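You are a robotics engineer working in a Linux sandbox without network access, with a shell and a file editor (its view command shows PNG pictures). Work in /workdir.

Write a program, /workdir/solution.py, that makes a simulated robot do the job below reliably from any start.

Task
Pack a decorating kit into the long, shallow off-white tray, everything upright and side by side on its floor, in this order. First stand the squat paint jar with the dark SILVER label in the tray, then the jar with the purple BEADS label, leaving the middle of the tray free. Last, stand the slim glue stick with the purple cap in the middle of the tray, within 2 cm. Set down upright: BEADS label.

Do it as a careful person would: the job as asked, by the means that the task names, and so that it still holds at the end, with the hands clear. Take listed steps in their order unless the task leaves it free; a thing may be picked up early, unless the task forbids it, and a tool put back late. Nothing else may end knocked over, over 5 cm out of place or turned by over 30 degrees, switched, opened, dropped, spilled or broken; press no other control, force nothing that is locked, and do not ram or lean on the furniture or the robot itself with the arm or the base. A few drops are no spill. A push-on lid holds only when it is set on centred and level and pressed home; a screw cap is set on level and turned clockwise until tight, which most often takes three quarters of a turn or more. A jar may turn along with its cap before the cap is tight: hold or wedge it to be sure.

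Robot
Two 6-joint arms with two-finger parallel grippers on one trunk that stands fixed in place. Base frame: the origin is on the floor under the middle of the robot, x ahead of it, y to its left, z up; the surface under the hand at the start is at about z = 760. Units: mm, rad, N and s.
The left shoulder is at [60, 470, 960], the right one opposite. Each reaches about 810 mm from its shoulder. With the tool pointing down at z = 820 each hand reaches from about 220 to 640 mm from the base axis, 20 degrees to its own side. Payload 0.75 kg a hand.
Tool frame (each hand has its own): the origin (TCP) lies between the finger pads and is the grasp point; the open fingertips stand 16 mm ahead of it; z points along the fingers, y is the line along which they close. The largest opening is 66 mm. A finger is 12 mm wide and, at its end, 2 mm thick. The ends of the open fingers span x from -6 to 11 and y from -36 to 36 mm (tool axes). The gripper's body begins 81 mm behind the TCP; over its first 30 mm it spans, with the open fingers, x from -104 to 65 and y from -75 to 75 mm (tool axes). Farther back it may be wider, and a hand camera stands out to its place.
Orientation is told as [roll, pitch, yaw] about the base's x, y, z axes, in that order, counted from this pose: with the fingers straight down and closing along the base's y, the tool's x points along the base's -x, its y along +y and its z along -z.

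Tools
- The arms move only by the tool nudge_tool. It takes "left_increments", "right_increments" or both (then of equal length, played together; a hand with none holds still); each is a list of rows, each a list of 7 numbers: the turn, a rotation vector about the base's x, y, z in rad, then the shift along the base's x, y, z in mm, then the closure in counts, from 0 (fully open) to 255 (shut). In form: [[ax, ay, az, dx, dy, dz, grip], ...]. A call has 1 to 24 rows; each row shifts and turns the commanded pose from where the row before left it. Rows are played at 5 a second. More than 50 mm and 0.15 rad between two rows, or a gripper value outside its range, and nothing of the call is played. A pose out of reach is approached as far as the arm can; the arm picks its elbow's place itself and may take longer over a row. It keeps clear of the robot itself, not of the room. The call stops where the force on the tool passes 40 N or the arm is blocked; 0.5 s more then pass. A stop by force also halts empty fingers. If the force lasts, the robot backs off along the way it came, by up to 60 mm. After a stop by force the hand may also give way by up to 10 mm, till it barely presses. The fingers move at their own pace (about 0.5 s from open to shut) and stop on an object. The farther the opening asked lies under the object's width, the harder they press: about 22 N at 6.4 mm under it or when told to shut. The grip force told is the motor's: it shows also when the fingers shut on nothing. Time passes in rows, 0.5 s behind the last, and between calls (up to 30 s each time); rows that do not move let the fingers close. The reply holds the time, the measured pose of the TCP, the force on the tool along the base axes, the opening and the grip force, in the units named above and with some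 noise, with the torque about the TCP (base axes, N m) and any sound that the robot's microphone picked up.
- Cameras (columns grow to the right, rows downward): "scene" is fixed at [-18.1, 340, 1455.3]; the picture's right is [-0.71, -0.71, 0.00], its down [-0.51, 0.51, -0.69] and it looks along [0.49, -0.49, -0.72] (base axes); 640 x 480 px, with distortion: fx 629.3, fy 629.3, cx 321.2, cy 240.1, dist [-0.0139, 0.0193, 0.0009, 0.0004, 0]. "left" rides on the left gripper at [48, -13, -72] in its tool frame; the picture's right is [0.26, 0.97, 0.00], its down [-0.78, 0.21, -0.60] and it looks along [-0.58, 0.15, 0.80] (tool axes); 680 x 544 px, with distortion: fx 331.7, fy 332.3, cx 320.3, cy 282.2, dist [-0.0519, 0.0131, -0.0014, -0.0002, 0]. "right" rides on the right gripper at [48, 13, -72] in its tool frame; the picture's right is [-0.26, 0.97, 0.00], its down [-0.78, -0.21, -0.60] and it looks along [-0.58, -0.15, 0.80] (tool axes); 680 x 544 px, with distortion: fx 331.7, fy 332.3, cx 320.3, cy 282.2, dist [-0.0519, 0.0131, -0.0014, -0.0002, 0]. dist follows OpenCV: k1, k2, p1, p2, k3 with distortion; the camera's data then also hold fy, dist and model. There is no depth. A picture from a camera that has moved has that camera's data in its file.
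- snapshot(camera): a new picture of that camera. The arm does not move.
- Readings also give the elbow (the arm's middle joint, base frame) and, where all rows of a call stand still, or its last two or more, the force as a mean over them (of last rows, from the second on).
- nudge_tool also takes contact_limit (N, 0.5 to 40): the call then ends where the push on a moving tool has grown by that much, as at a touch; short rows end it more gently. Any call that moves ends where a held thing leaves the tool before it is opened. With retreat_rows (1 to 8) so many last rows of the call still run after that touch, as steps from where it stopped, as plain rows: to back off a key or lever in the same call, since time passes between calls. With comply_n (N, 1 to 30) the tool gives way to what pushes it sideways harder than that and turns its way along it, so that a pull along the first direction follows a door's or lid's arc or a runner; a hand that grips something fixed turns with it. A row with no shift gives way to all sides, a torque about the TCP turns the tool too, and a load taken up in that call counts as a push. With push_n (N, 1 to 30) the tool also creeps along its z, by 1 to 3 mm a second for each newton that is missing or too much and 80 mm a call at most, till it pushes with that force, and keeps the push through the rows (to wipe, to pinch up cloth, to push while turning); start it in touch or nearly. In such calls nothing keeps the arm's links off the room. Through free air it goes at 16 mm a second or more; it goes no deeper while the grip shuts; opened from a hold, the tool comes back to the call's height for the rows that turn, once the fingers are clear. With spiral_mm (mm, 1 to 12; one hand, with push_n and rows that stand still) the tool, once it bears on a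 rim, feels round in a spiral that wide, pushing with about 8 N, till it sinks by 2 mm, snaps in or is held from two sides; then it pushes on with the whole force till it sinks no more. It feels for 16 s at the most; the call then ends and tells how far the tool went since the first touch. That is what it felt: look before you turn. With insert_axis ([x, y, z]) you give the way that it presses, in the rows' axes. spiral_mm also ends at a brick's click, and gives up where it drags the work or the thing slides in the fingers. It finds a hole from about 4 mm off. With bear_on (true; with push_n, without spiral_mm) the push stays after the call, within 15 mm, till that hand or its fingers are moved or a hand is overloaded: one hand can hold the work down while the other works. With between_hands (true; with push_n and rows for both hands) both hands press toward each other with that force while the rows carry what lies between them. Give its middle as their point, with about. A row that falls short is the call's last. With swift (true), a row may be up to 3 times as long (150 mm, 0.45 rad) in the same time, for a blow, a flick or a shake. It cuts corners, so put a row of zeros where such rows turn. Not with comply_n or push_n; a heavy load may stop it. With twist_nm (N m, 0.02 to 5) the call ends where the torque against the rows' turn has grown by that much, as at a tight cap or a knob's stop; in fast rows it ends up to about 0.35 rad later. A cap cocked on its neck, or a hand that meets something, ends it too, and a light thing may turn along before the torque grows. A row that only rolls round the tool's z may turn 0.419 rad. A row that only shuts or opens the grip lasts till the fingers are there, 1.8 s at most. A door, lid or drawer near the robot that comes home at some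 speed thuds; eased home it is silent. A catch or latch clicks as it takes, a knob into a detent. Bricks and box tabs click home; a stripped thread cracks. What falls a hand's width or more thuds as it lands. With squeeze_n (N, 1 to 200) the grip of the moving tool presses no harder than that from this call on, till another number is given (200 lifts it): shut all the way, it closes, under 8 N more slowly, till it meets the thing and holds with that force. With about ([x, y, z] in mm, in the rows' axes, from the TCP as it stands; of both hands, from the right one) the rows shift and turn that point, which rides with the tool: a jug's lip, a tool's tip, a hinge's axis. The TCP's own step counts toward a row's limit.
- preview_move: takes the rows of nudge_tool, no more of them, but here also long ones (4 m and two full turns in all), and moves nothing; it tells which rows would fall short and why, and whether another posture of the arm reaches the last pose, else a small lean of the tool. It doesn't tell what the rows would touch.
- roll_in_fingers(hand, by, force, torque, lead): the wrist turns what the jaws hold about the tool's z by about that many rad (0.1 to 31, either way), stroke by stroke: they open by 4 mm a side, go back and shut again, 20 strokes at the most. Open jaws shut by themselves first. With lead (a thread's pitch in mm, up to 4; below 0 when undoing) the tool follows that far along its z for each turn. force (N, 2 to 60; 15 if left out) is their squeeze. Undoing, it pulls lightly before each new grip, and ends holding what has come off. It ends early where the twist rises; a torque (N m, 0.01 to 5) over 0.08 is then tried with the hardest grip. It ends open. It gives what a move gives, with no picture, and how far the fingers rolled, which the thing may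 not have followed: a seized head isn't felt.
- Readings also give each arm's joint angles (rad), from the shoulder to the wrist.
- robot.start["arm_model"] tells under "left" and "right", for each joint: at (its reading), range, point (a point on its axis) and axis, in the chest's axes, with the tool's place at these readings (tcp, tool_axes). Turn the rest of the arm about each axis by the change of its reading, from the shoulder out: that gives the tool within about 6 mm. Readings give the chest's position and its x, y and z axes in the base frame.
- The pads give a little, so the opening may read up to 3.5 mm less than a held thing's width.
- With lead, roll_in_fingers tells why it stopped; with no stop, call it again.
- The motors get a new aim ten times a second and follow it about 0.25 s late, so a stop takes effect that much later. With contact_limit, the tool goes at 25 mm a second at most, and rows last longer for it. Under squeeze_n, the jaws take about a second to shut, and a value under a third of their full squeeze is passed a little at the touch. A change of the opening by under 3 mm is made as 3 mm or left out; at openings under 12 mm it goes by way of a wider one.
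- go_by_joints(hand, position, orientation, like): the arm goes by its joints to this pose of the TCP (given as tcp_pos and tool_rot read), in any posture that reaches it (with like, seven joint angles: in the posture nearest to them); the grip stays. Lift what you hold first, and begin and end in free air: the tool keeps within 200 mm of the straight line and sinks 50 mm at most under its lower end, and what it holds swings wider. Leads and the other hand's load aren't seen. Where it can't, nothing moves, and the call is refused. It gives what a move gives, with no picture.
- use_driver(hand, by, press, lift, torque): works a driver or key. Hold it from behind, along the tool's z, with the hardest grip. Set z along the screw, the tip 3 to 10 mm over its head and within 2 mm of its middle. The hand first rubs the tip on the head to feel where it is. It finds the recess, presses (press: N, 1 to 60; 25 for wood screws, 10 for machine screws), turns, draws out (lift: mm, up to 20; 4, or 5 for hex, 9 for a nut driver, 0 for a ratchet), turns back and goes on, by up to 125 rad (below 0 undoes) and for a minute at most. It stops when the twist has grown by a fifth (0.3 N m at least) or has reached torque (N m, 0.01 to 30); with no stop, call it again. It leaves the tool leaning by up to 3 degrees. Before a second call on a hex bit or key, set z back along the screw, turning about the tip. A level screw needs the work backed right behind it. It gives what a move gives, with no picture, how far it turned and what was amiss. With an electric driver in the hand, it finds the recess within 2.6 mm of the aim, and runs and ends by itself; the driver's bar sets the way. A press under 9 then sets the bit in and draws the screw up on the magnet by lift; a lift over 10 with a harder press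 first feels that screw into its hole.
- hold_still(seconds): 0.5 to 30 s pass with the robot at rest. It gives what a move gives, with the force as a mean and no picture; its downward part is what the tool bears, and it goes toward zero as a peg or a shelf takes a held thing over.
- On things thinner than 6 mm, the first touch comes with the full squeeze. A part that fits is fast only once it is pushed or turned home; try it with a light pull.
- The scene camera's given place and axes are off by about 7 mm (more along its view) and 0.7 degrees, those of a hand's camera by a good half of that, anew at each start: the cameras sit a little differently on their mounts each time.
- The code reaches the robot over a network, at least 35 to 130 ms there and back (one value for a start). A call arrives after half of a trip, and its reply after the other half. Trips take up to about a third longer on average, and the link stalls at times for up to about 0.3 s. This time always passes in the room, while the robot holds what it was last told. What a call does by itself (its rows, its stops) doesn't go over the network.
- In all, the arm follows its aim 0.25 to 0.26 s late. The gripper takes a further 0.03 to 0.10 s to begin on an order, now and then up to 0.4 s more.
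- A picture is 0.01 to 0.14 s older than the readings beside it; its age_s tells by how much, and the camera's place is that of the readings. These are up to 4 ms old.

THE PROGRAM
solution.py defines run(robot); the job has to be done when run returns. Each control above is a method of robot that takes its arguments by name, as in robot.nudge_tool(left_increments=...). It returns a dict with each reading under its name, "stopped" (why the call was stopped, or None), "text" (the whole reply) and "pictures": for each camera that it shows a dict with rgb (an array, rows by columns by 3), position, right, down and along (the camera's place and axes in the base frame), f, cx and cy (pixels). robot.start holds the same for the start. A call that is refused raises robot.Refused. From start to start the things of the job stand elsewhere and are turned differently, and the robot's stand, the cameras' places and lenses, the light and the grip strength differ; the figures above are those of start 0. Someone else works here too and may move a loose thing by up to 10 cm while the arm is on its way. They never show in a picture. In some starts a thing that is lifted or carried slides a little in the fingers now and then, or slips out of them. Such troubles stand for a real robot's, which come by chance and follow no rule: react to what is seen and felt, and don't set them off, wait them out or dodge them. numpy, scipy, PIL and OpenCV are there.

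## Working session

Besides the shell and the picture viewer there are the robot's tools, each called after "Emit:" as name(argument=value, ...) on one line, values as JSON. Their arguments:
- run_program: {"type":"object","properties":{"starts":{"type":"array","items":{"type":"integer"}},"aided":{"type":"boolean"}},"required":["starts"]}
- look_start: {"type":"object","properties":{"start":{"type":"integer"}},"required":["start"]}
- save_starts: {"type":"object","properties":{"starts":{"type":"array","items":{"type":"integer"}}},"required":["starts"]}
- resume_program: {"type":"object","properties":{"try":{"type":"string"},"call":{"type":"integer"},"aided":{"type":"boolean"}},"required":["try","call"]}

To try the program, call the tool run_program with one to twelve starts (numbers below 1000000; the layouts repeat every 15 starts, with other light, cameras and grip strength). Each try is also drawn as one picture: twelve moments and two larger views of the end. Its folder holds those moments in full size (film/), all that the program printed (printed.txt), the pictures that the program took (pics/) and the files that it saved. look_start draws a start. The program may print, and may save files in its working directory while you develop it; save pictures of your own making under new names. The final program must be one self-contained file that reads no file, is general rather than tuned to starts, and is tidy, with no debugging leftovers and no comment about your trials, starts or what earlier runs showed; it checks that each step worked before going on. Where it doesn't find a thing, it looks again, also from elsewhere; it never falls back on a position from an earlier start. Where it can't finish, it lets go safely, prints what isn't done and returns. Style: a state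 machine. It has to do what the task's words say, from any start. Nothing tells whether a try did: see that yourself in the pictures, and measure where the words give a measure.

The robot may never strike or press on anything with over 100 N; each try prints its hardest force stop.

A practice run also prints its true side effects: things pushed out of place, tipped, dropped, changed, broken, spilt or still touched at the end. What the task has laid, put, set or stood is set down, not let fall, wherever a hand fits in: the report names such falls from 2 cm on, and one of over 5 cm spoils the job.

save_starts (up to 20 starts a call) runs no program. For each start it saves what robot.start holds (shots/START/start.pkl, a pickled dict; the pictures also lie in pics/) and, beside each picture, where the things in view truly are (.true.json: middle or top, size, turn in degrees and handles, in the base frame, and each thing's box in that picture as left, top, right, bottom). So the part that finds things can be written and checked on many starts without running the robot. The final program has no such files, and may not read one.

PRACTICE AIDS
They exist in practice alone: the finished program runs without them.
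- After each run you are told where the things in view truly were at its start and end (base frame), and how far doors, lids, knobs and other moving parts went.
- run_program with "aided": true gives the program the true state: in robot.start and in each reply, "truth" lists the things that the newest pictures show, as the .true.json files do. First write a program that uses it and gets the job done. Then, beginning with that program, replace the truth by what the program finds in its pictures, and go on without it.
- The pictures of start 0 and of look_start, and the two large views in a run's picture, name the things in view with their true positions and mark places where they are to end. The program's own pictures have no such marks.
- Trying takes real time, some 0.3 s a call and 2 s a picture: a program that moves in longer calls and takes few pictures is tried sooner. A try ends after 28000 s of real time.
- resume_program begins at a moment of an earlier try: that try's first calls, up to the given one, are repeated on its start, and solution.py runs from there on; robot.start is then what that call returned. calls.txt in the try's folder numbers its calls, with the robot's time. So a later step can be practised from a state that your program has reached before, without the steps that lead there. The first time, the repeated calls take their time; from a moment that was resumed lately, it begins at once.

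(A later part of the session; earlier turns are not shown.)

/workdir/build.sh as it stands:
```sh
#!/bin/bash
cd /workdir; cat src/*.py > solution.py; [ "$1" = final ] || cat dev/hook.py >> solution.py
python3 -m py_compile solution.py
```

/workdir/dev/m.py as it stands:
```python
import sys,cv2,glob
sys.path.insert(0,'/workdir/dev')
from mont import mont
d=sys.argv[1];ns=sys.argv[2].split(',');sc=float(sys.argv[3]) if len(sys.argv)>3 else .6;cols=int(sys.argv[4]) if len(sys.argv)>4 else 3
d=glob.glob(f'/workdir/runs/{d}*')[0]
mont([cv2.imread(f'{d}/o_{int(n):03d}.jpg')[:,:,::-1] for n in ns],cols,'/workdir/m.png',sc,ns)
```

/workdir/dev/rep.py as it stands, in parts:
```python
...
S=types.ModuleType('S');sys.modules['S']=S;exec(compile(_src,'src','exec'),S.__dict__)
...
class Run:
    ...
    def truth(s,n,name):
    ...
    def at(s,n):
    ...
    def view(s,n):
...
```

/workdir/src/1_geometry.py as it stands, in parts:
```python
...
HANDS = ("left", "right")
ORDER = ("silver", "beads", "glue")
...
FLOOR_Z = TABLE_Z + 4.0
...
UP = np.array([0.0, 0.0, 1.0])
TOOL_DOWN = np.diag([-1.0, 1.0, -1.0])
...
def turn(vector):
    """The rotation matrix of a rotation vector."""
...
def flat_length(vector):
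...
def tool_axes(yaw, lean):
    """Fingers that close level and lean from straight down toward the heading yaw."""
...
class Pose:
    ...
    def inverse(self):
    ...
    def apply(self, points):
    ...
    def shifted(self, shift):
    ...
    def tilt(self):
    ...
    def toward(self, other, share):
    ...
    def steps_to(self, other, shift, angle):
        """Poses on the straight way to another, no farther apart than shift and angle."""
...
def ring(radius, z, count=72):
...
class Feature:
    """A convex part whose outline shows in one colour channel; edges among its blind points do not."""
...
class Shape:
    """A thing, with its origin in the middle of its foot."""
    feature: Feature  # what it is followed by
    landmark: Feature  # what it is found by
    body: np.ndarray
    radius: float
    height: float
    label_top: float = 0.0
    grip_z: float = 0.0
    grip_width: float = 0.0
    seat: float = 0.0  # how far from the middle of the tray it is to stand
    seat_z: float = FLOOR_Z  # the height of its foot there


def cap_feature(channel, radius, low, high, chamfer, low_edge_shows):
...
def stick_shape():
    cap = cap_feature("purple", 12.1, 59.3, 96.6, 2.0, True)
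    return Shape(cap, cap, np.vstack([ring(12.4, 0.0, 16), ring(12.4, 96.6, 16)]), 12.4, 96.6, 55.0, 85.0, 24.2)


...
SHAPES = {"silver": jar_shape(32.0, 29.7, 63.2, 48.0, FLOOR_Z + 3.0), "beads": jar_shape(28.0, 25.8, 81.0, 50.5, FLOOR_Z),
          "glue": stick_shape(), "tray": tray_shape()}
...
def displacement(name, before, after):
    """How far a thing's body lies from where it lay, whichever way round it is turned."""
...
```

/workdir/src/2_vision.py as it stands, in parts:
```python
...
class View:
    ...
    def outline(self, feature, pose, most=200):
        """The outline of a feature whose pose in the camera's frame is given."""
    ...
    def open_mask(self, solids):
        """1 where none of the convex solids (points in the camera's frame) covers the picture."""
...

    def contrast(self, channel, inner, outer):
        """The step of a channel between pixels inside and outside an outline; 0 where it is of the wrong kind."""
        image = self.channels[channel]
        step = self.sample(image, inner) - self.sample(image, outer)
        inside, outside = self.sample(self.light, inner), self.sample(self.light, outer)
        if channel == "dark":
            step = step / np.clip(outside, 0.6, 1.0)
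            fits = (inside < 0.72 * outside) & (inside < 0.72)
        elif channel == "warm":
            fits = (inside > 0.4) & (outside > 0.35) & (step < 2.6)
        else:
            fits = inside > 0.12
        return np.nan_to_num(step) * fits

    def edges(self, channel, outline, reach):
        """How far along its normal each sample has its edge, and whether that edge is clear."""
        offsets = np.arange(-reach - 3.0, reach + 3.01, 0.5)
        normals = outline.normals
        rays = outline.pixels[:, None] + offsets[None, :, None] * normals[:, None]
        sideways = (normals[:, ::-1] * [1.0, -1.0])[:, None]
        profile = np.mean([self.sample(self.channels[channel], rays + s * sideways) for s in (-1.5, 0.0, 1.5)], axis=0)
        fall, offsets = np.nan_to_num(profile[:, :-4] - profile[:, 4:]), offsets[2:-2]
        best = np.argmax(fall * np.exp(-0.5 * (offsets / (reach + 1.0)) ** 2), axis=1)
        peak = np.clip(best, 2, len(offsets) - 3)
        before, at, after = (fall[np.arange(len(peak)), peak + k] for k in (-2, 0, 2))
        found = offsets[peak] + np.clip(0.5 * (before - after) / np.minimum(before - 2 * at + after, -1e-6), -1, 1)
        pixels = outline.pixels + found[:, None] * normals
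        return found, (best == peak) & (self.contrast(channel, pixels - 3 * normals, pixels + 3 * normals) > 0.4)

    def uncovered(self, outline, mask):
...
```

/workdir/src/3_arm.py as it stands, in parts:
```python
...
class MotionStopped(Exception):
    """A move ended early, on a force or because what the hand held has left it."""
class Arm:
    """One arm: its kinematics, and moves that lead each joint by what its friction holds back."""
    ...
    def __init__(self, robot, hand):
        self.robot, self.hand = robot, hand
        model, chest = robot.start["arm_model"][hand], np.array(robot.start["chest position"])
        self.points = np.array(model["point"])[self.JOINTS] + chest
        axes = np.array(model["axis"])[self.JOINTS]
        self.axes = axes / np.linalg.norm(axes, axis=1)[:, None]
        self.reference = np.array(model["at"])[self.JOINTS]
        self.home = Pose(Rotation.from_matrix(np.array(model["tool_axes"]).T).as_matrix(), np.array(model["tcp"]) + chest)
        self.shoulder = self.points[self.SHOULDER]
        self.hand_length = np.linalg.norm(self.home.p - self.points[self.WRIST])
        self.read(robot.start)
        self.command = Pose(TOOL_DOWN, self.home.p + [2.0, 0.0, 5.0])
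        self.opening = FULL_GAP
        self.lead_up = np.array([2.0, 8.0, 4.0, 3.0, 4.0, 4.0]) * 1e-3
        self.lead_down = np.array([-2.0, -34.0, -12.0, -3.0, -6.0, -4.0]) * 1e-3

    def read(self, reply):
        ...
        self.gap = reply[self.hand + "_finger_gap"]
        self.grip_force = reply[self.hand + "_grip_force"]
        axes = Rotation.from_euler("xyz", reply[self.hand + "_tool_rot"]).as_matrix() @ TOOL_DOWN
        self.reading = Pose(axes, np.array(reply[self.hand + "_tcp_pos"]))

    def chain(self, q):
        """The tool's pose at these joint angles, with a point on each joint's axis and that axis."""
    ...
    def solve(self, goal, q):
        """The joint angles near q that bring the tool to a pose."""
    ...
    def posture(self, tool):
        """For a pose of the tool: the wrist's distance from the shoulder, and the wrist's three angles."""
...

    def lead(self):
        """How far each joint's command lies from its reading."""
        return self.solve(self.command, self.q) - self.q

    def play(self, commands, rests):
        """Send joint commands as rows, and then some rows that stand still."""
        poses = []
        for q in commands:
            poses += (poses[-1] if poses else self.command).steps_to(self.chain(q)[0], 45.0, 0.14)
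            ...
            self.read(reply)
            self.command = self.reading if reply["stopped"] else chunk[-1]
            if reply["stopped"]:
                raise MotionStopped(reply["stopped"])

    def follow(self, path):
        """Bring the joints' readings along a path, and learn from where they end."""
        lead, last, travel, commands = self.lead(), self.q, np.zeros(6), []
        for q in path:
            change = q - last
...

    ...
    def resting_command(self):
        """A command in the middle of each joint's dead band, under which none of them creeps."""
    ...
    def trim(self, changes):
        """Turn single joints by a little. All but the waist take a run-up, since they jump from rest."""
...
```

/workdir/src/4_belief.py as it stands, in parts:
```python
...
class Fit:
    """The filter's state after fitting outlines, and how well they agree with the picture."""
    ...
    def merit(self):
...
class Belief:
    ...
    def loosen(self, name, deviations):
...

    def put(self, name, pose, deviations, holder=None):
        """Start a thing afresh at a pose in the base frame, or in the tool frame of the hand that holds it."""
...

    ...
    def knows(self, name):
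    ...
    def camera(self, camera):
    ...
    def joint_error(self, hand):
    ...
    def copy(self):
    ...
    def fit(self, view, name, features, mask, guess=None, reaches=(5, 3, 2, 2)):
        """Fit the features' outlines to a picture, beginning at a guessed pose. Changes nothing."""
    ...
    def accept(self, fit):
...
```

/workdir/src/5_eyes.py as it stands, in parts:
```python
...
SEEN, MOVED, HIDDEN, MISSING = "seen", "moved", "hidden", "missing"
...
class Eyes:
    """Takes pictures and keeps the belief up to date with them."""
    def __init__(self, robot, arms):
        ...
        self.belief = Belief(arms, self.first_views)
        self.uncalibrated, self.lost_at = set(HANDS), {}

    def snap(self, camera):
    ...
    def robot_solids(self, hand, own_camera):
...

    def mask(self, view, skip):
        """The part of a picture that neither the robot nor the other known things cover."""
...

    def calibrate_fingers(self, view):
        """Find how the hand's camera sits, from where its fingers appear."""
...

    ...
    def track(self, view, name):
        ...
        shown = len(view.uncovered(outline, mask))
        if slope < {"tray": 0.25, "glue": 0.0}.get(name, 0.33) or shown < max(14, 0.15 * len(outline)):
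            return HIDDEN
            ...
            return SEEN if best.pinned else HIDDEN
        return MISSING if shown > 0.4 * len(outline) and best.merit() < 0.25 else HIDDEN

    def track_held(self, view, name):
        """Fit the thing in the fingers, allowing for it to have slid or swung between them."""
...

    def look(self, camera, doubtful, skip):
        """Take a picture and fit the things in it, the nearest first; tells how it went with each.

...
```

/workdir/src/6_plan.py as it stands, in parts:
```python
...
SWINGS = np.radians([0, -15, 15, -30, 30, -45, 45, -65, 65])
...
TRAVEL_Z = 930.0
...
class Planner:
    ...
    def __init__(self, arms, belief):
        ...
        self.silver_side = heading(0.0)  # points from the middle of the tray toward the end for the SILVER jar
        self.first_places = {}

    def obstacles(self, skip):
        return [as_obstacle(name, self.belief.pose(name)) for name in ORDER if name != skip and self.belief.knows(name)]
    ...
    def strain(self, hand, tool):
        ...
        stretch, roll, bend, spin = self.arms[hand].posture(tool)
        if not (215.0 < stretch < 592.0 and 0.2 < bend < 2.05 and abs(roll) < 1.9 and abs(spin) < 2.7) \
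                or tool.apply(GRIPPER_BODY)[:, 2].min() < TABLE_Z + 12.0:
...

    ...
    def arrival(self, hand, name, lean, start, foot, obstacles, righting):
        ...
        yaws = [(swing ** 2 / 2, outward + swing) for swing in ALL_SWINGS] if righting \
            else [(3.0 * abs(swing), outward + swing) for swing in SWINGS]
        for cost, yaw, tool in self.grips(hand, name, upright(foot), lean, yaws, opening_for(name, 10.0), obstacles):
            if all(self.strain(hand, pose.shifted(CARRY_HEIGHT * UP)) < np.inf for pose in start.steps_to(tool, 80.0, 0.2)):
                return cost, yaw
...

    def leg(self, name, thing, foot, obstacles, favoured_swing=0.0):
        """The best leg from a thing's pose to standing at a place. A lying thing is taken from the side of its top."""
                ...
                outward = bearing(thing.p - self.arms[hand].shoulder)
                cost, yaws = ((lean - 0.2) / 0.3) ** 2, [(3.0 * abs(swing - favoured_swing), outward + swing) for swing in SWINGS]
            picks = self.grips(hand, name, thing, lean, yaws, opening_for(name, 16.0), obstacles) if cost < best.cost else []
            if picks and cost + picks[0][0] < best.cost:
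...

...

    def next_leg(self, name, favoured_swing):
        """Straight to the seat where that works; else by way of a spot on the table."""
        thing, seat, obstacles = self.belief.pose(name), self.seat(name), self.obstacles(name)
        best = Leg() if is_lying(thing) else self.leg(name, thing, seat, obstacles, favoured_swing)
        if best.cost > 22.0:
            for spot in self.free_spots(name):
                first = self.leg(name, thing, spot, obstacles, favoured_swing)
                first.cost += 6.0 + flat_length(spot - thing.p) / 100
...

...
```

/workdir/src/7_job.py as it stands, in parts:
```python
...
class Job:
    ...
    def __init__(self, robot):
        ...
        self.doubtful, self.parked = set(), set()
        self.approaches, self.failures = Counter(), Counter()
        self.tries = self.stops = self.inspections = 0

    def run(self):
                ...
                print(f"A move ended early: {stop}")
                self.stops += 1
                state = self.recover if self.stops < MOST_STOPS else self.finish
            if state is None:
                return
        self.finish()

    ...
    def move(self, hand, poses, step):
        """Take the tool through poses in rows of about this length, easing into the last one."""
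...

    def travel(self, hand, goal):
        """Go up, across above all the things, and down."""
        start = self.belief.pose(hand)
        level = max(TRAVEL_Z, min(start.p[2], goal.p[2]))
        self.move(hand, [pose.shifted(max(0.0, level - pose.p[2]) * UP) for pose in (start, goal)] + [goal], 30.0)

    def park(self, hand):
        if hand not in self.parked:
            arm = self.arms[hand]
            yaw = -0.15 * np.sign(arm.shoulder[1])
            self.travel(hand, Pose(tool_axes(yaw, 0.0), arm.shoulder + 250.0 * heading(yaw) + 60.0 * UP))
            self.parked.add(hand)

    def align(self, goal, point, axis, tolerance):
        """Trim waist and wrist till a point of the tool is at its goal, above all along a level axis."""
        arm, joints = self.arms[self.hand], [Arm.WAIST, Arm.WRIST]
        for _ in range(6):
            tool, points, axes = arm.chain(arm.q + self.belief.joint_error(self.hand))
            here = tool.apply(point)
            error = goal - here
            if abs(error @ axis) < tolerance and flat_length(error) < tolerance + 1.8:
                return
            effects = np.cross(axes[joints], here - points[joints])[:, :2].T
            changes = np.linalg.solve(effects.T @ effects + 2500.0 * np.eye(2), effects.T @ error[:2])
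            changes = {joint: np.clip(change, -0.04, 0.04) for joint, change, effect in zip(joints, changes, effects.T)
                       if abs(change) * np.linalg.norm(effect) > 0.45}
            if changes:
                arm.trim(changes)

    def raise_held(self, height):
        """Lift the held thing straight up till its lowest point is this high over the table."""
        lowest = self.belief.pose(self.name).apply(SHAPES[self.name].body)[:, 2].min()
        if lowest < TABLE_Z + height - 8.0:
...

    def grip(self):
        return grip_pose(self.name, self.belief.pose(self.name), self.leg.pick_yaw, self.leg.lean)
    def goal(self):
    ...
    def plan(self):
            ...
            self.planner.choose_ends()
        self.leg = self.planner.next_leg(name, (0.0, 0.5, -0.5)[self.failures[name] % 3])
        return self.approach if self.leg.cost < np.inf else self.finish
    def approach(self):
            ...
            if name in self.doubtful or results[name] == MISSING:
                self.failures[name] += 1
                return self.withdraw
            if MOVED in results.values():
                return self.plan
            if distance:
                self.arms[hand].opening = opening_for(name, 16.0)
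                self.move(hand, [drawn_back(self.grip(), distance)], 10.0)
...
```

View /workdir/m.png

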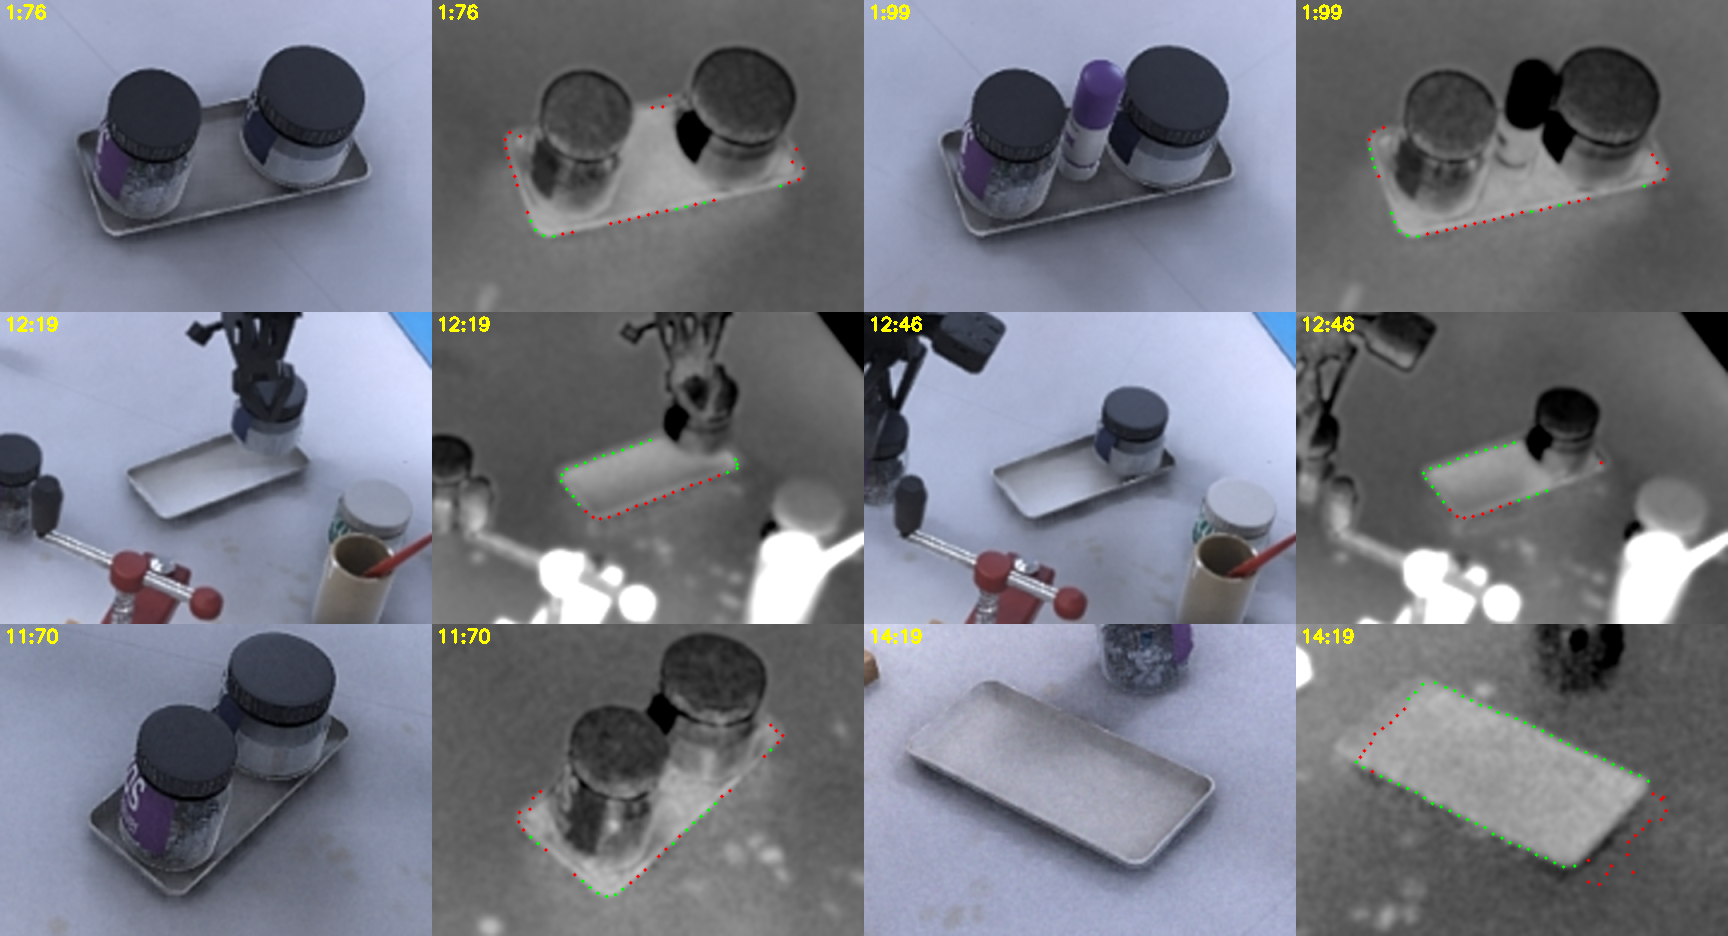

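```bash
cd /workdir && python3 - <<'EOF'
def sub(f,*pairs):
    s=open(f).read()
    for a,b in pairs:
        assert s.count(a)==1,(f,a,s.count(a))
        s=s.replace(a,b)
    open(f,'w').write(s)
def between(f,a,b,new):
    s=open(f).read();i=s.index(a);j=s.index(b,i);open(f,'w').write(s[:i]+new+s[j:])
sub('src/1_geometry.py',
('''    seat_z: float = FLOOR_Z  # the height of its foot there
''','''    seat_z: float = FLOOR_Z  # the height of its foot there
    marks: tuple = ()  # further features that show from close by
'''),
('''    return Shape(cap, cap, np.vstack([ring(12.4, 0.0, 16), ring(12.4, 96.6, 16)]), 12.4, 96.6, 55.0, 85.0, 24.2)''',
'''    stripe = np.vstack([ring(12.2, 16.3), ring(12.2, 19.9)])
    body = np.vstack([ring(12.4, 0.0, 16), ring(12.4, 96.6, 16)])
    return Shape(cap, cap, body, 12.4, 96.6, 55.0, 85.0, 24.2, marks=(Feature("purple", stripe, stripe[:, 2] > 18.0),))'''))
sub('src/2_vision.py',
("fits = (inside > 0.4) & (outside > 0.35) & (step < 2.6)","fits = (inside > 0.28) & (outside > 0.25) & (step < 2.6)"),
("pixels + 3 * normals) > 0.4)","pixels + 3 * normals) > 0.3)"),
('''    def contrast(self''','''    def interior(self, points):
        """1 well inside a convex solid."""
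        return cv2.erode(1.0 - self.open_mask([points]), np.ones((15, 15), np.uint8))

    def pattern(self):
        """The picture's fine detail, whatever the light."""
        logs = np.log(self.light + 0.1)
        return cv2.GaussianBlur(logs, (0, 0), 1.2) - cv2.GaussianBlur(logs, (0, 0), 4.0)

    def contrast(self'''))
sub('src/3_arm.py',
('''        self.read(robot.start)
        self.command = Pose(TOOL_DOWN, self.home.p + [2.0, 0.0, 5.0])
''','''        self.read(robot.start)
        self.command = None  # not known at the start, nor after a stop of either arm
'''),
("np.array([2.0, 8.0, 4.0, 3.0, 4.0, 4.0])","np.array([2.0, -2.0, 5.0, 3.0, 4.0, 4.0])"),
("np.array([-2.0, -34.0, -12.0, -3.0, -6.0, -4.0])","np.array([-2.0, -38.0, -14.0, -3.0, -8.0, -4.0])"),
('''        axes = Rotation.from_euler("xyz", reply[self.hand + "_tool_rot"]).as_matrix() @ TOOL_DOWN
        self.reading = Pose(axes, np.array(reply[self.hand + "_tcp_pos"]))
''',''),
('''    def lead(self):
        """How far each joint's command lies from its reading."""
''','''    def anchor(self):
        """Moves are steps from the commanded pose; make that a known one, where the arm stands."""
        if self.command is None:
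            q = self.resting_command()
            pose = self.chain(q)[0]
            angles = Rotation.from_matrix(pose.R @ TOOL_DOWN.T).as_euler("xyz")
            self.command = pose
            with suppress(self.robot.Refused):
                self.read(self.robot.go_by_joints(hand=self.hand, position=pose.p.tolist(), orientation=angles.tolist(),
                                                  like=np.insert(q, 2, 0.0).tolist()))

    def lead(self):
        """How far each joint's command lies from its reading."""
        self.anchor()
'''),
('''        poses = []
        for q in commands:''','''        self.anchor()
        poses = []
        for q in commands:'''),
('''            self.command = self.reading if reply["stopped"] else chunk[-1]
            if reply["stopped"]:
                raise MotionStopped(reply["stopped"])
''','''            self.command = chunk[-1]
            if reply["stopped"] or np.abs(self.lead()).max() > 0.15:
                raise MotionStopped(reply["stopped"] or f"the {self.hand} arm fell short")
'''),
('''        lead, last, travel, commands = self.lead(), self.q, np.zeros(6), []
''','''        if min(q[self.WRIST] for q in path) < min(0.12, self.q[self.WRIST]):
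            raise MotionStopped(f"the {self.hand} wrist would have to flip over")
        lead, last, travel, commands = self.lead(), self.q, np.zeros(6), []
'''))
sub('src/4_belief.py',
('''    def put(self''','''    def loosen_along(self, name, shift):
        """Allow for a thing to have slid by about this much, either way."""
        self.P[self.slot[name], self.slot[name]][:3, :3] += np.outer(shift, shift)

    def put(self'''))
between('src/5_eyes.py','    def mask(self','    def calibrate_fingers','''    def mask(self, view, name):
        """The part of a picture where a thing's edges can show: not under the robot, nor against the other things."""
        belief = self.belief
        to_camera = belief.camera(view.camera).inverse()
        bodies = {thing: (to_camera @ belief.pose(thing)).apply(SHAPES[thing].body) for thing in ORDER if belief.knows(thing)}
        own = bodies.pop(name, None)
        before = [to_camera.apply(solid) for hand in HANDS for solid in self.robot_solids(hand, hand == view.camera)]
        if own is None:
            return view.open_mask(before + list(bodies.values()))
        behind = []
        for thing, body in bodies.items():
            ranges = [flat_length(belief.pose(each).p - belief.camera(view.camera).p) for each in (thing, name)]
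            (before if ranges[0] < ranges[1] else behind).append(body)
        return view.open_mask(before) * np.maximum(view.open_mask(behind), view.interior(own))

''')
between('src/5_eyes.py','    def track_held','    def look(self','''    def take_hold(self, name, hand):
        """From now on a thing rides with a hand, in the middle between the fingers."""
        held = self.belief.pose(hand).inverse() @ self.belief.pose(name)
        held.p[1] -= held.apply(SHAPES[name].grip_z * UP)[1]
        self.belief.put(name, held, [1.5, 0.5, 1.5, 0.015, 0.02, 0.015], hand)
        self.held_pattern = None

    def body_pattern(self, view, name, mask):
        """The fine detail on a thing's body; NaN elsewhere."""
        body = (self.belief.camera(view.camera).inverse() @ self.belief.pose(name)).apply(SHAPES[name].body)
        return np.where(mask * view.interior(body) > 0.5, view.pattern(), np.nan)

    def looks_unchanged(self, pattern):
        """Whether the held thing's detail lies where it lay in the picture."""
        if self.held_pattern is None:
            return True
        both = np.isfinite(pattern + self.held_pattern)
        now, before = pattern[both], self.held_pattern[both]
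        return now @ before >= 0.75 * np.linalg.norm(now) * np.linalg.norm(before)

    def track_held(self, view, name):
        """Fit the thing in the fingers, allowing for it to have slid or swung between them."""
        belief, shape, mask = self.belief, SHAPES[name], self.mask(view, name)
        features, pose = [shape.feature, *shape.marks], belief.pose(name)
        belief.loosen(name, [0.2, 0.1, 0.2, 0.002, 0.003, 0.002])
        best = belief.fit(view, name, features, mask)
        steady = self.looks_unchanged(self.body_pattern(view, name, mask))
        if not steady or (best.merit() > 0.5 and best.surprise > 12.0):
            trial = belief.copy()
            trial.loosen(name, [2.0, 0.3, 2.0, 0.015, 0.07, 0.02])
            trial.loosen_along(name, 7.0 * belief.pose(view.camera).R[2])
            wide = max((trial.fit(view, name, features, mask, pose.shifted(-slide * UP), (12, 8, 5, 3, 2))
                        for slide in np.arange(-3.0, 22.0, 3.0)), key=Fit.merit)
            best = wide if wide.merit() > best.merit() - 0.02 * (best.surprise > 4.0) else best
        if best.merit() > (0.5 if steady else 0.3):
            belief.accept(best)
            if self.held_pattern is None or not steady:
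                self.held_pattern = self.body_pattern(view, name, self.mask(view, name))
            return MOVED if displacement(name, pose, belief.pose(name)) > 3.0 else SEEN
        if self.held_pattern is None:
            self.held_pattern = self.body_pattern(view, name, mask)
        shown = view.uncovered(view.outline(shape.feature, belief.camera(view.camera).inverse() @ pose), mask)
        return HIDDEN if steady or len(shown) < 35 else MISSING

''')
sub('src/5_eyes.py',
("        self.uncalibrated, self.lost_at = set(HANDS), {}\n","        self.uncalibrated, self.lost_at, self.held_pattern = set(HANDS), {}, None\n"),
("        return MISSING if shown > 0.4 * len(outline) and best.merit() < 0.25 else HIDDEN","        faint = all(fit.support < 0.25 or fit.surprise > 25.0 for fit in fits)\n        return MISSING if faint and shown > 0.4 * len(outline) else HIDDEN"))
sub('src/6_plan.py',
("0.2 < bend < 2.05","0.3 < bend < 2.05"),
("        self.first_places = {}\n","        self.first_places = {}\n        self.failed = []  # (name, hand, yaw) of the grips that came to nothing\n"),
("def leg(self, name, thing, foot, obstacles, favoured_swing=0.0):","def leg(self, name, thing, foot, obstacles):"),
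("[(3.0 * abs(swing - favoured_swing), outward + swing) for swing in SWINGS]\n","[(3.0 * abs(swing), outward + swing) for swing in SWINGS]\n            yaws = [(effort + 3.0 * self.failures(name, hand, yaw), yaw) for effort, yaw in yaws]\n"),
('''    def leg(self''','''    def failures(self, name, hand, yaw):
        return sum(grip[:2] == (name, hand) and np.cos(grip[2] - yaw) > 0.94 for grip in self.failed)

    def leg(self'''),
("def next_leg(self, name, favoured_swing):","def next_leg(self, name):"),
("self.leg(name, thing, seat, obstacles, favoured_swing)","self.leg(name, thing, seat, obstacles)"),
("self.leg(name, thing, spot, obstacles, favoured_swing)","self.leg(name, thing, spot, obstacles)"))
between('src/7_job.py','    def travel(self','    def park(self','''    def travel(self, hand, goal):
        """Go up, across above all the things, and down. Where the wrist would come out straight, lean less on the way."""
        start = self.belief.pose(hand)
        level = max(TRAVEL_Z, min(start.p[2], goal.p[2]))
        way = [pose.shifted(max(0.0, level - pose.p[2]) * UP) for pose in (start, goal)]
        bends = [self.arms[hand].posture(pose)[2] for pose in [way[0]] + way[0].steps_to(way[1], 20.0, 0.05)]
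        if min(bends) < min(0.45, bends[0], bends[-1]) - 0.03:
            middle = way[0].toward(way[1], np.argmin(bends) / (len(bends) - 1))
            way.insert(1, Pose(turn(0.5 * middle.R[:, 1]) @ middle.R, middle.p))
        self.move(hand, way + [goal], 30.0)

''')
between('src/7_job.py','    def align(self','    def raise_held','''    def align(self, goal, point, axis, tolerance):
        """Trim waist and wrist till a point of the tool is at its goal, above all along a level axis."""
        arm, joints = self.arms[self.hand], [Arm.WAIST, Arm.WRIST]
        weights = np.array([axis, 0.6 * np.cross(axis, UP), 0.2 * UP])
        for _ in range(5):
            tool, points, axes = arm.chain(arm.q + self.belief.joint_error(self.hand))
            here = tool.apply(point)
            error = (goal - here) * [1.0, 1.0, 0.0]
            effects = weights @ np.cross(axes[joints], here - points[joints]).T
            changes = np.linalg.solve(effects.T @ effects + 1500.0 * np.eye(2), effects.T @ weights @ error)
            gain = np.linalg.norm(weights @ error) - np.linalg.norm(weights @ error - effects @ changes)
            if abs(error @ axis) < tolerance and (flat_length(error) < tolerance + 1.8 or gain < 0.8):
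                return
            changes = {joint: np.clip(change, -0.04, 0.04) for joint, change, effect in zip(joints, changes, effects.T)
                       if abs(change) * np.linalg.norm(effect) > 0.35}
            if changes:
                arm.trim(changes)

''')
sub('src/7_job.py',
("self.approaches, self.failures = Counter(), Counter()","self.approaches = Counter()"),
('''                self.stops += 1
''','''                self.stops += 1
                for arm in self.arms.values():
                    arm.command = None
'''),
("self.planner.next_leg(name, (0.0, 0.5, -0.5)[self.failures[name] % 3])","self.planner.next_leg(name)"),
('''                self.failures[name] += 1
                return self.withdraw
            if MOVED''','''                self.note_failure()
                return self.withdraw
            if MOVED'''),
('''            self.failures[name] += 1
            return self.withdraw
        held = self.belief.pose(hand).inverse() @ self.belief.pose(name)
        held.p[1] -= held.apply(shape.grip_z * UP)[1]
        self.belief.put(name, held, [1.5, 0.5, 1.5, 0.015, 0.02, 0.015], hand)
''','''            self.note_failure()
            return self.withdraw
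        self.eyes.take_hold(name, hand)
'''),
("        self.failures[name] += 1\n        self.doubtful.add","        self.note_failure()\n        self.doubtful.add"),
('''    def grip(self):''','''    def note_failure(self):
        self.planner.failed.append((self.name, self.leg.hand, self.leg.pick_yaw))

    def grip(self):'''))
EOF
./build.sh; python3 - <<'EOF'
import sys;sys.path.insert(0,'/workdir/dev')
from rep import *
R=Run('012_start1');a=R.arms['left']
t=S.Pose(S.tool_axes(-.6,.8),np.array([420,180,930.]));t2=S.Pose(S.turn(.5*t.R[:,1])@t.R,t.p)
print(a.posture(t),a.posture(t2),np.degrees(np.arccos(-t2.R[2,2])))
EOF
cat > dev/held.py <<'EOF'
# replay held looks sequentially with the current track_held (the held thing's state is carried on)
from rep import *
ncc=[]
o=S.Eyes.looks_unchanged
def lu(s,p):
    if s.held_pattern is not None:
        b=np.isfinite(p+s.held_pattern);x,y=p[b],s.held_pattern[b];ncc.append(x@y/max(1e-9,np.linalg.norm(x)*np.linalg.norm(y)))
    else: ncc.append(1)
    return o(s,p)
S.Eyes.looks_unchanged=lu
for d in sorted(sum((glob.glob(f'/workdir/runs/{a}*') for a in sys.argv[2:]),[])):
    R=Run(d);st=None;out=''
    for n,L in R.looks.items():
        held=[k for k,h in L['holder'].items() if h]
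        if not held: st=None;continue
        name=held[0]
        if L['holder'][name]!=L['camera'] or name[0] not in sys.argv[1]: continue
        v=R.view(n);B=R.eyes.belief;sl=B.slot[name]
        if st is None: R.eyes.held_pattern=None;out+=f'\n  {name[0]}{n}:'
        else: B.x[sl]=st[0];B.P[sl,:]=0;B.P[:,sl]=0;B.P[sl,sl]=st[1]
        r=R.eyes.track_held(v,name);st=(B.x[sl].copy(),B.P[sl,sl].copy());t=R.truth(n,name);P=B.pose(name)
        f=B.fit(v,name,[S.SHAPES[name].feature,*S.SHAPES[name].marks],R.eyes.mask(v,name))
        out+=f" {r[:2] if r!='seen' else ''}{ncc[-1]:.2f}/{f.support:.1f}/z{P.p[2]-t['foot_top_z'][0]-np.sin(P.tilt())*S.SHAPES[name].radius*.9:.0f}t{np.degrees(P.tilt())-t['tilt']:.0f}"
    print(d.split('/')[-1],out)
EOF
OMP_NUM_THREADS=1 python3 dev/held.py g 012 | cut -c1-260
```

```text
(np.float64(337.85747093414517), np.float64(0.582563359655273), np.float64(0.1480075722734273), np.float64(-0.6566634263320411)) (np.float64(434.420552637655), np.float64(0.03436048451172855), np.float64(0.8801233839230248), np.float64(-0.10763381090971864)) 17.188733853924685
012_start1 
  g74: 1.00/0.7/z-0t-1 0.99/0.7/z0t-0 0.86/0.7/z0t-0 0.86/0.8/z1t0 0.77/0.9/z1t-0 0.78/0.9/z1t-0 0.62/0.8/z1t1
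012_start10 
  g83: 1.00/0.7/z0t0 0.98/0.7/z-1t-0 0.92/0.7/z0t-1 0.87/0.7/z1t0 0.45/0.7/z1t-1 mo0.08/0.7/z1t-0 0.99/0.7/z0t1 0.99/0.7/z0t-0 0.97/0.7/z-0t-0
  g118: 1.00/0.7/z0t-0 0.86/0.7/z1t-0 0.66/0.6/z-1t-0 0.31/0.7/z1t1 0.67/0.7/z1t-0 0.99/0.7/z1t0 0.94/0.7/z0t-0
  g147: 1.00/0.7/z-0t-1 0.99/0.7/z0t0 0.90/0.6/z0t-0 0.67/0.7/z-0t1 0.35/0.7/z1t-0 0.99/0.7/z1t-1 0.96/0.7/z0t-0
  g175: 1.00/0.7/z0t0 0.92/0.7/z1t1 0.79/0.7/z-2t0 0.20/0.7/z1t-0 0.79/1.0/z1t0 0.64/0.7/z1t0 0.99/0.8/z1t-0 0.96/0.7/z0t0
  g207: 1.00/0.7/z1t-0 0.88/0.7/z1t1 mo0.00/0.6/z-0t0 1.00/0.6/z-1t-0 0.69/0.6/z0t-0 0.51/0.7/z1t-0 0.99/0.7/z1t-0 0.99/0.7/z-0t-0
  g237: 1.00/0.8/z1t-0 0.99/0.8/z0t0 0.91/0.6/z1t0 0.82/0.7/z-1t0 0.45/0.7/z1t1 mo0.01/0.7/z1t0 0.99/0.7/z0t0 1.00/0.7/z-0t-0 0.98/0.7/z-0t1
  g272: 1.00/0.6/z0t0 0.90/0.7/z1t0 0.56/0.7/z-0t-0 0.82/0.7/z1t0 0.37/0.9/z1t0 0.51/0.7/z1t-0 0.98/0.7/z-0t-0 0.90/0.7/z-0t0
  g304: 1.00/0.7/z1t-0 0.89/0.7/z0t0 0.39/0.6/z0t-0 0.89/0.8/z-0t0 0.47/0.6/z1t-0 0.57/0.7/z0t0 0.99/0.7/z-1t-0 0.96/0.7/z-0t0
  g336: 1.00/0.7/z-0t-1 mo-0.03/0.8/z0t0 0.91/0.7/z0t-0 0.85/0.7/z-0t0 0.84/0.7/z-0t-0 mo0.29/0.7/z-1t-0
  g361: 1.00/0.7/z-0t-0 0.95/0.7/z0t-0 0.77/0.6/z-1t0 0.75/0.8/z-1t-0 0.81/0.7/z1t-0 0.75/0.7/z1t0 0.62/0.7/z1t0
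012_start11 
  g68: 1.00/0.7/z1t1 0.98/0.7/z1t-1 0.90/0.7/z-0t-1 0.70/0.8/z0t0 0.83/0.7/z1t-1 0.83/0.7/z1t-1 0.80/0.6/z1t1 0.83/0.7/z0t1 0.84/0.7/z1t-1
  g104: 1.00/0.8/z0t-0 0.94/0.7/z-0t-0 0.80/0.7/z-0t-0 0.59/0.8/z1t-0 0.93/0.7/z0t-0 0.90/0.7/z1t-0 hi0.56/0.7/z0t-1
012_start12 
  g72: 1.00/0.7/z-0t-0 0.96/0.7/z0t-0 0.93/0.6/z-0t1 0.76/0.9/z1t0 0.80/0.9/z-0t-0 0.93/0.7/z-0t1 0.94/0.7/z2t-1 0.94/0.7/z1t-0
  g105: 1.00/0.7/z1t0 0.97/0.7/z-0t-0 0.87/0.6/z0t0 hi0.78/0.5/z1t-1 0.67/0.9/z-1t-0 0.77/0.7/z0t1 0.79/0.7/z1t0 0.80/0.7/z0t-0
  g138: 1.00/0.8/z0t-0 0.98/0.7/z0t-0 0.90/0.6/z-1t0 0.80/0.5/z1t-0 0.81/0.7/z0t0 0.81/0.8/z-0t0 hi-0.14/0.9/z-1t-0
012_start13 
  g102: 1.00/0.7/z0t-0 -0.05/0.6/z-1t1 0.53/0.6/z0t-0 0.91/0.8/z1t-1 0.93/0.7/z1t0 0.94/0.7/z2t0 0.96/0.7/z0t-0
  g131: 1.00/0.7/z-1t-1 mo-0.13/0.7/z1t-1 0.89/0.6/z-0t-1 0.89/0.8/z-0t-1 0.89/0.8/z2t-1 0.72/0.8/z2t-1 0.95/0.8/z-0t0 0.86/0.9/z1t-1 hi0.79/0.0/z-0t-1
012_start14 
012_start4 
  g85: 1.00/0.7/z0t-0 0.95/0.7/z1t0 0.52/0.7/z2t0 0.91/0.8/z-1t0 0.75/0.9/z1t-1 0.93/0.9/z2t1 0.85/1.0/z1t1
012_start9 
  g76: 1.00/0.7/z-0t-1 0.93/0.8/z0t-1 0.63/0.9/z2t-1 0.95/1.0/z1t0 0.95/1.0/z1t0 0.65/1.0/z2t-1 0.83/1.0/z2t0
```

```bash
cd /workdir && cat > dev/verd.py <<'EOF'
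# replay all looks with the current code; list verdicts other than seen/hidden
from rep import *
from collections import Counter
for d in sorted(sum((glob.glob(f'/workdir/runs/{a}*') for a in sys.argv[1:]),[])):
    R=Run(d);out='';C=Counter()
    for n,L in R.looks.items():
        if n>130: break
        R.at(n);R.eyes.held_pattern=None
        r=R.eyes.look(L['camera'],set(L['doubtful']),L['skip']);C.update((L['camera'][0]=='s',k[0],v[0]) for k,v in r.items() if k=='tray')
        x=[k[0]+v[:2] for k,v in r.items() if v in('moved','missing')]
        if x: out+=f" {n}{'S' if L['camera']=='scene' else ''}:{','.join(x)}"
    print(d.split('/')[-1],out,'| scene tray seen',C[True,'t','s'],'hid',C[True,'t','h'],flush=True)
EOF
(OMP_NUM_THREADS=1 python3 dev/t_find.py $(seq 0 59) > /tmp/f1.txt 2>&1 &) ; OMP_NUM_THREADS=1 python3 dev/held.py sb 012 011_start4 | grep -E "mo|mi|hi|start| 0\.[0-6]" | cut -c1-200;  OMP_NUM_THREADS=1 python3 dev/verd.py 012; cat /tmp/f1.txt
```

```text
011_start4 
  b58: 1.00/0.9/z0t0 0.99/0.7/z0t1 0.97/0.6/z2t-0 0.97/0.6/z-1t1 hi0.97/0.4/z2t-0 0.97/0.9/z1t0 0.97/1.0/z-0t0
012_start1 
012_start10 
  b55: 1.00/1.0/z0t0 0.99/0.8/z0t0 hi0.99/0.5/z1t-0 0.99/0.6/z1t0 0.99/0.7/z2t1 0.99/1.0/z2t0
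012_start11 
  s11: 1.00/0.8/z1t0 0.99/0.8/z1t0 0.97/0.6/z3t-0 hi0.97/0.5/z-1t0 hi0.85/0.4/z0t1 hi0.82/0.3/z-1t1
012_start12 
012_start13 
012_start14 
012_start4 
012_start9 
  b46: hi1.00/0.2/z0t0 hi0.99/0.3/z-0t-1 0.97/0.9/z1t0 0.97/0.9/z1t-1 0.97/0.8/z2t-1 0.96/0.8/z1t0 0.96/0.9/z1t0
012_start1  | scene tray seen 12 hid 0
012_start10  21S:smo 103:gmo | scene tray seen 11 hid 2
012_start11  | scene tray seen 13 hid 0
012_start12  | scene tray seen 2 hid 11
012_start13  19:smo | scene tray seen 7 hid 0
012_start14  7:tmo 19S:tmo 20:tmo 52S:bmo | scene tray seen 3 hid 0
012_start4  42:bmo | scene tray seen 14 hid 0
012_start9  | scene tray seen 9 hid 1
9:  s0.89/0.00 b0.93/0.00 g0.96/0.00 t0.61/0.52 8s
```

```bash
cd /workdir && sed -n 4,30p runs/012_start14/dbg.txt | grep look | cut -c1-200; python3 dev/m.py 012_start14 5,7,9,20 0.7 4; cat /tmp/f1.txt
```

```text
   #3 look l s:seen(0.82/32/1) g:seen(0.95/39/1) t:seen(0.66/21/3)  inhand[-11.2  16.4  92.1] gap66.0 intray[278.2  54.9   0. ] tilt0.0  TRUE[278.9  54. ] z0 t0 tray[527.0, -77.0],-81,t0 
   #5 look l s:seen(0.79/41/8) g:seen(0.92/43/0) t:hidd(0.52/22/0)  inhand[-1.6  1.2 60.9] gap66.0 intray[276.9  54.8   0. ] tilt0.0  TRUE[278.9  54. ] z0 t0 tray[527.0, -77.0],-81,t0 
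   #7 look l s:seen(0.77/51/1) g:seen(0.77/44/2) t:move(0.55/23/0)  inhand[ 0.6 -0.3 28.3] gap66.0 intray[263.   53.9   0. ] tilt0.0  TRUE[278.9  54. ] z0 t0 tray[527.0, -77.0],-81,t0 
   #9 look l s:seen(0.89/37/6) g:seen(0.94/38/1) t:seen(0.69/26/3)  inhand[ -0.6  -2.3 102. ] gap66.0 intray[265.2  54.9   0. ] tilt0.0  TRUE[278.9  54. ] z0 t0 tray[527.0, -77.0],-81,t0 
   #11 look l s:seen(0.84/43/1) g:seen(0.95/45/0) t:seen(0.54/25/0)  inhand[ 0.2  1.1 59.9] gap66.0 intray[264.1  55.3   0. ] tilt0.0  TRUE[278.9  54. ] z0 t0 tray[527.0, -77.0],-81,t0 
   #13 look l s:seen(0.82/53/1) g:seen(0.75/45/0) t:seen(0.55/20/0)  inhand[-1.6  0.5 28.6] gap66.0 intray[262.8  55.3   0. ] tilt0.0  TRUE[278.9  54. ] z0 t0 tray[527.0, -77.0],-81,t0 
   #15 look l s:seen(0.81/54/1) g:seen(0.80/55/1) t:seen(0.56/26/0)  inhand[ 0.1  0.9 -0.5] gap66.0 intray[259.4  53.5   0. ] tilt0.0  TRUE[278.9  54. ] z0 t0 tray[527.0, -77.0],-81,t0 
   #17 look l s:seen(0.99/45/0) g:seen(0.78/53/5) t:seen(0.53/25/0)  inhand[ 0.3 -0.  -0.6] gap57.8 intray[258.   54.1   0.3] tilt0.4  TRUE[278.9  54. ] z0 t0 tray[527.0, -77.0],-81,t0 
   #19 look S b:seen(0.96/23/0) g:seen(0.88/22/0) t:move(0.62/57/0)  inhand[ 0.3 -0.  -0.6] gap57.8 intray[277.3  57.4  30.9] tilt0.5  TRUE[280.2  55.9] z31 t0 tray[527.0, -77.0],-81,t0 
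   #20 look l s:seen(0.99/45/0) g:seen(0.94/34/1) t:hidd(0.56/20/0)  inhand[ 0.3  0.  -0.6] gap57.8 intray[276.8  57.8  31.1] tilt0.5  TRUE[280.2  55.9] z31 t0 tray[527.0, -77.0],-81,t0 
   #22 look l s:seen(0.99/59/0) t:seen(0.94/83/4)  inhand[ 0.3  0.  -0.5] gap57.8 intray[53.3  3.2 29.6] tilt0.5  TRUE[52.1  2.9] z29 t1 tray[527.0, -77.0],-81,t0 
9:  s0.89/0.00 b0.93/0.00 g0.96/0.00 t0.61/0.52 8s
```

View /workdir/m.png

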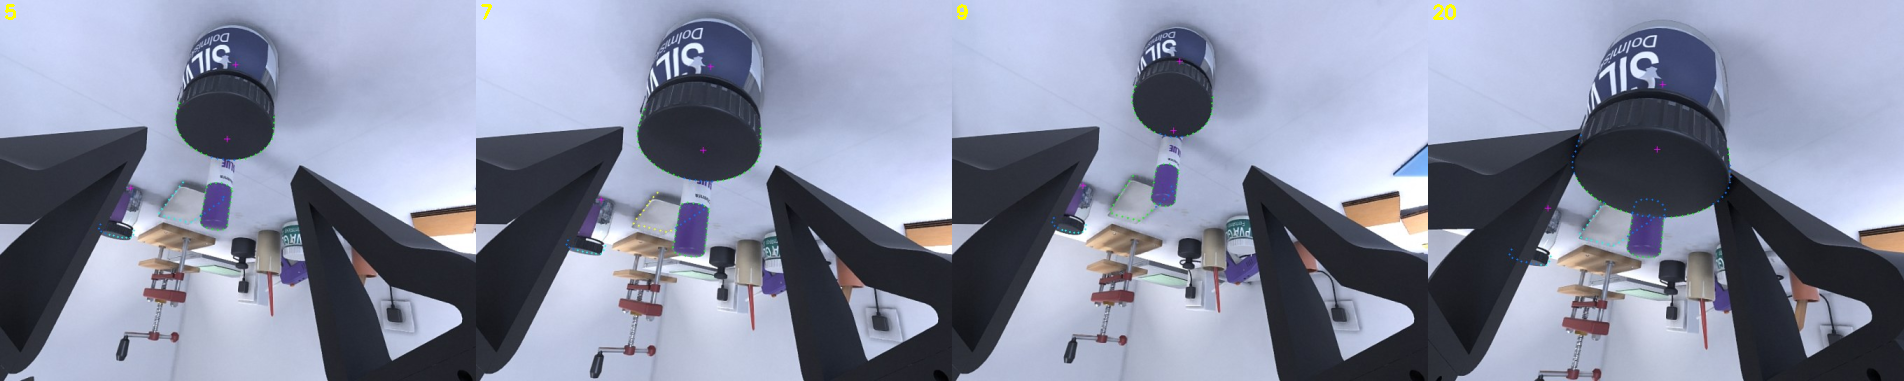

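```bash
cd /workdir && sed -i 's/{"tray": 0.25, "glue": 0.0}/{"tray": 0.42, "glue": 0.0}/' src/5_eyes.py && ./build.sh; cat /tmp/f1.txt
```

```text
9:  s0.89/0.00 b0.93/0.00 g0.96/0.00 t0.61/0.52 8s
15:  s0.97/0.00 b0.98/0.47 g0.84/0.00 t0.77/0.00 7s
```

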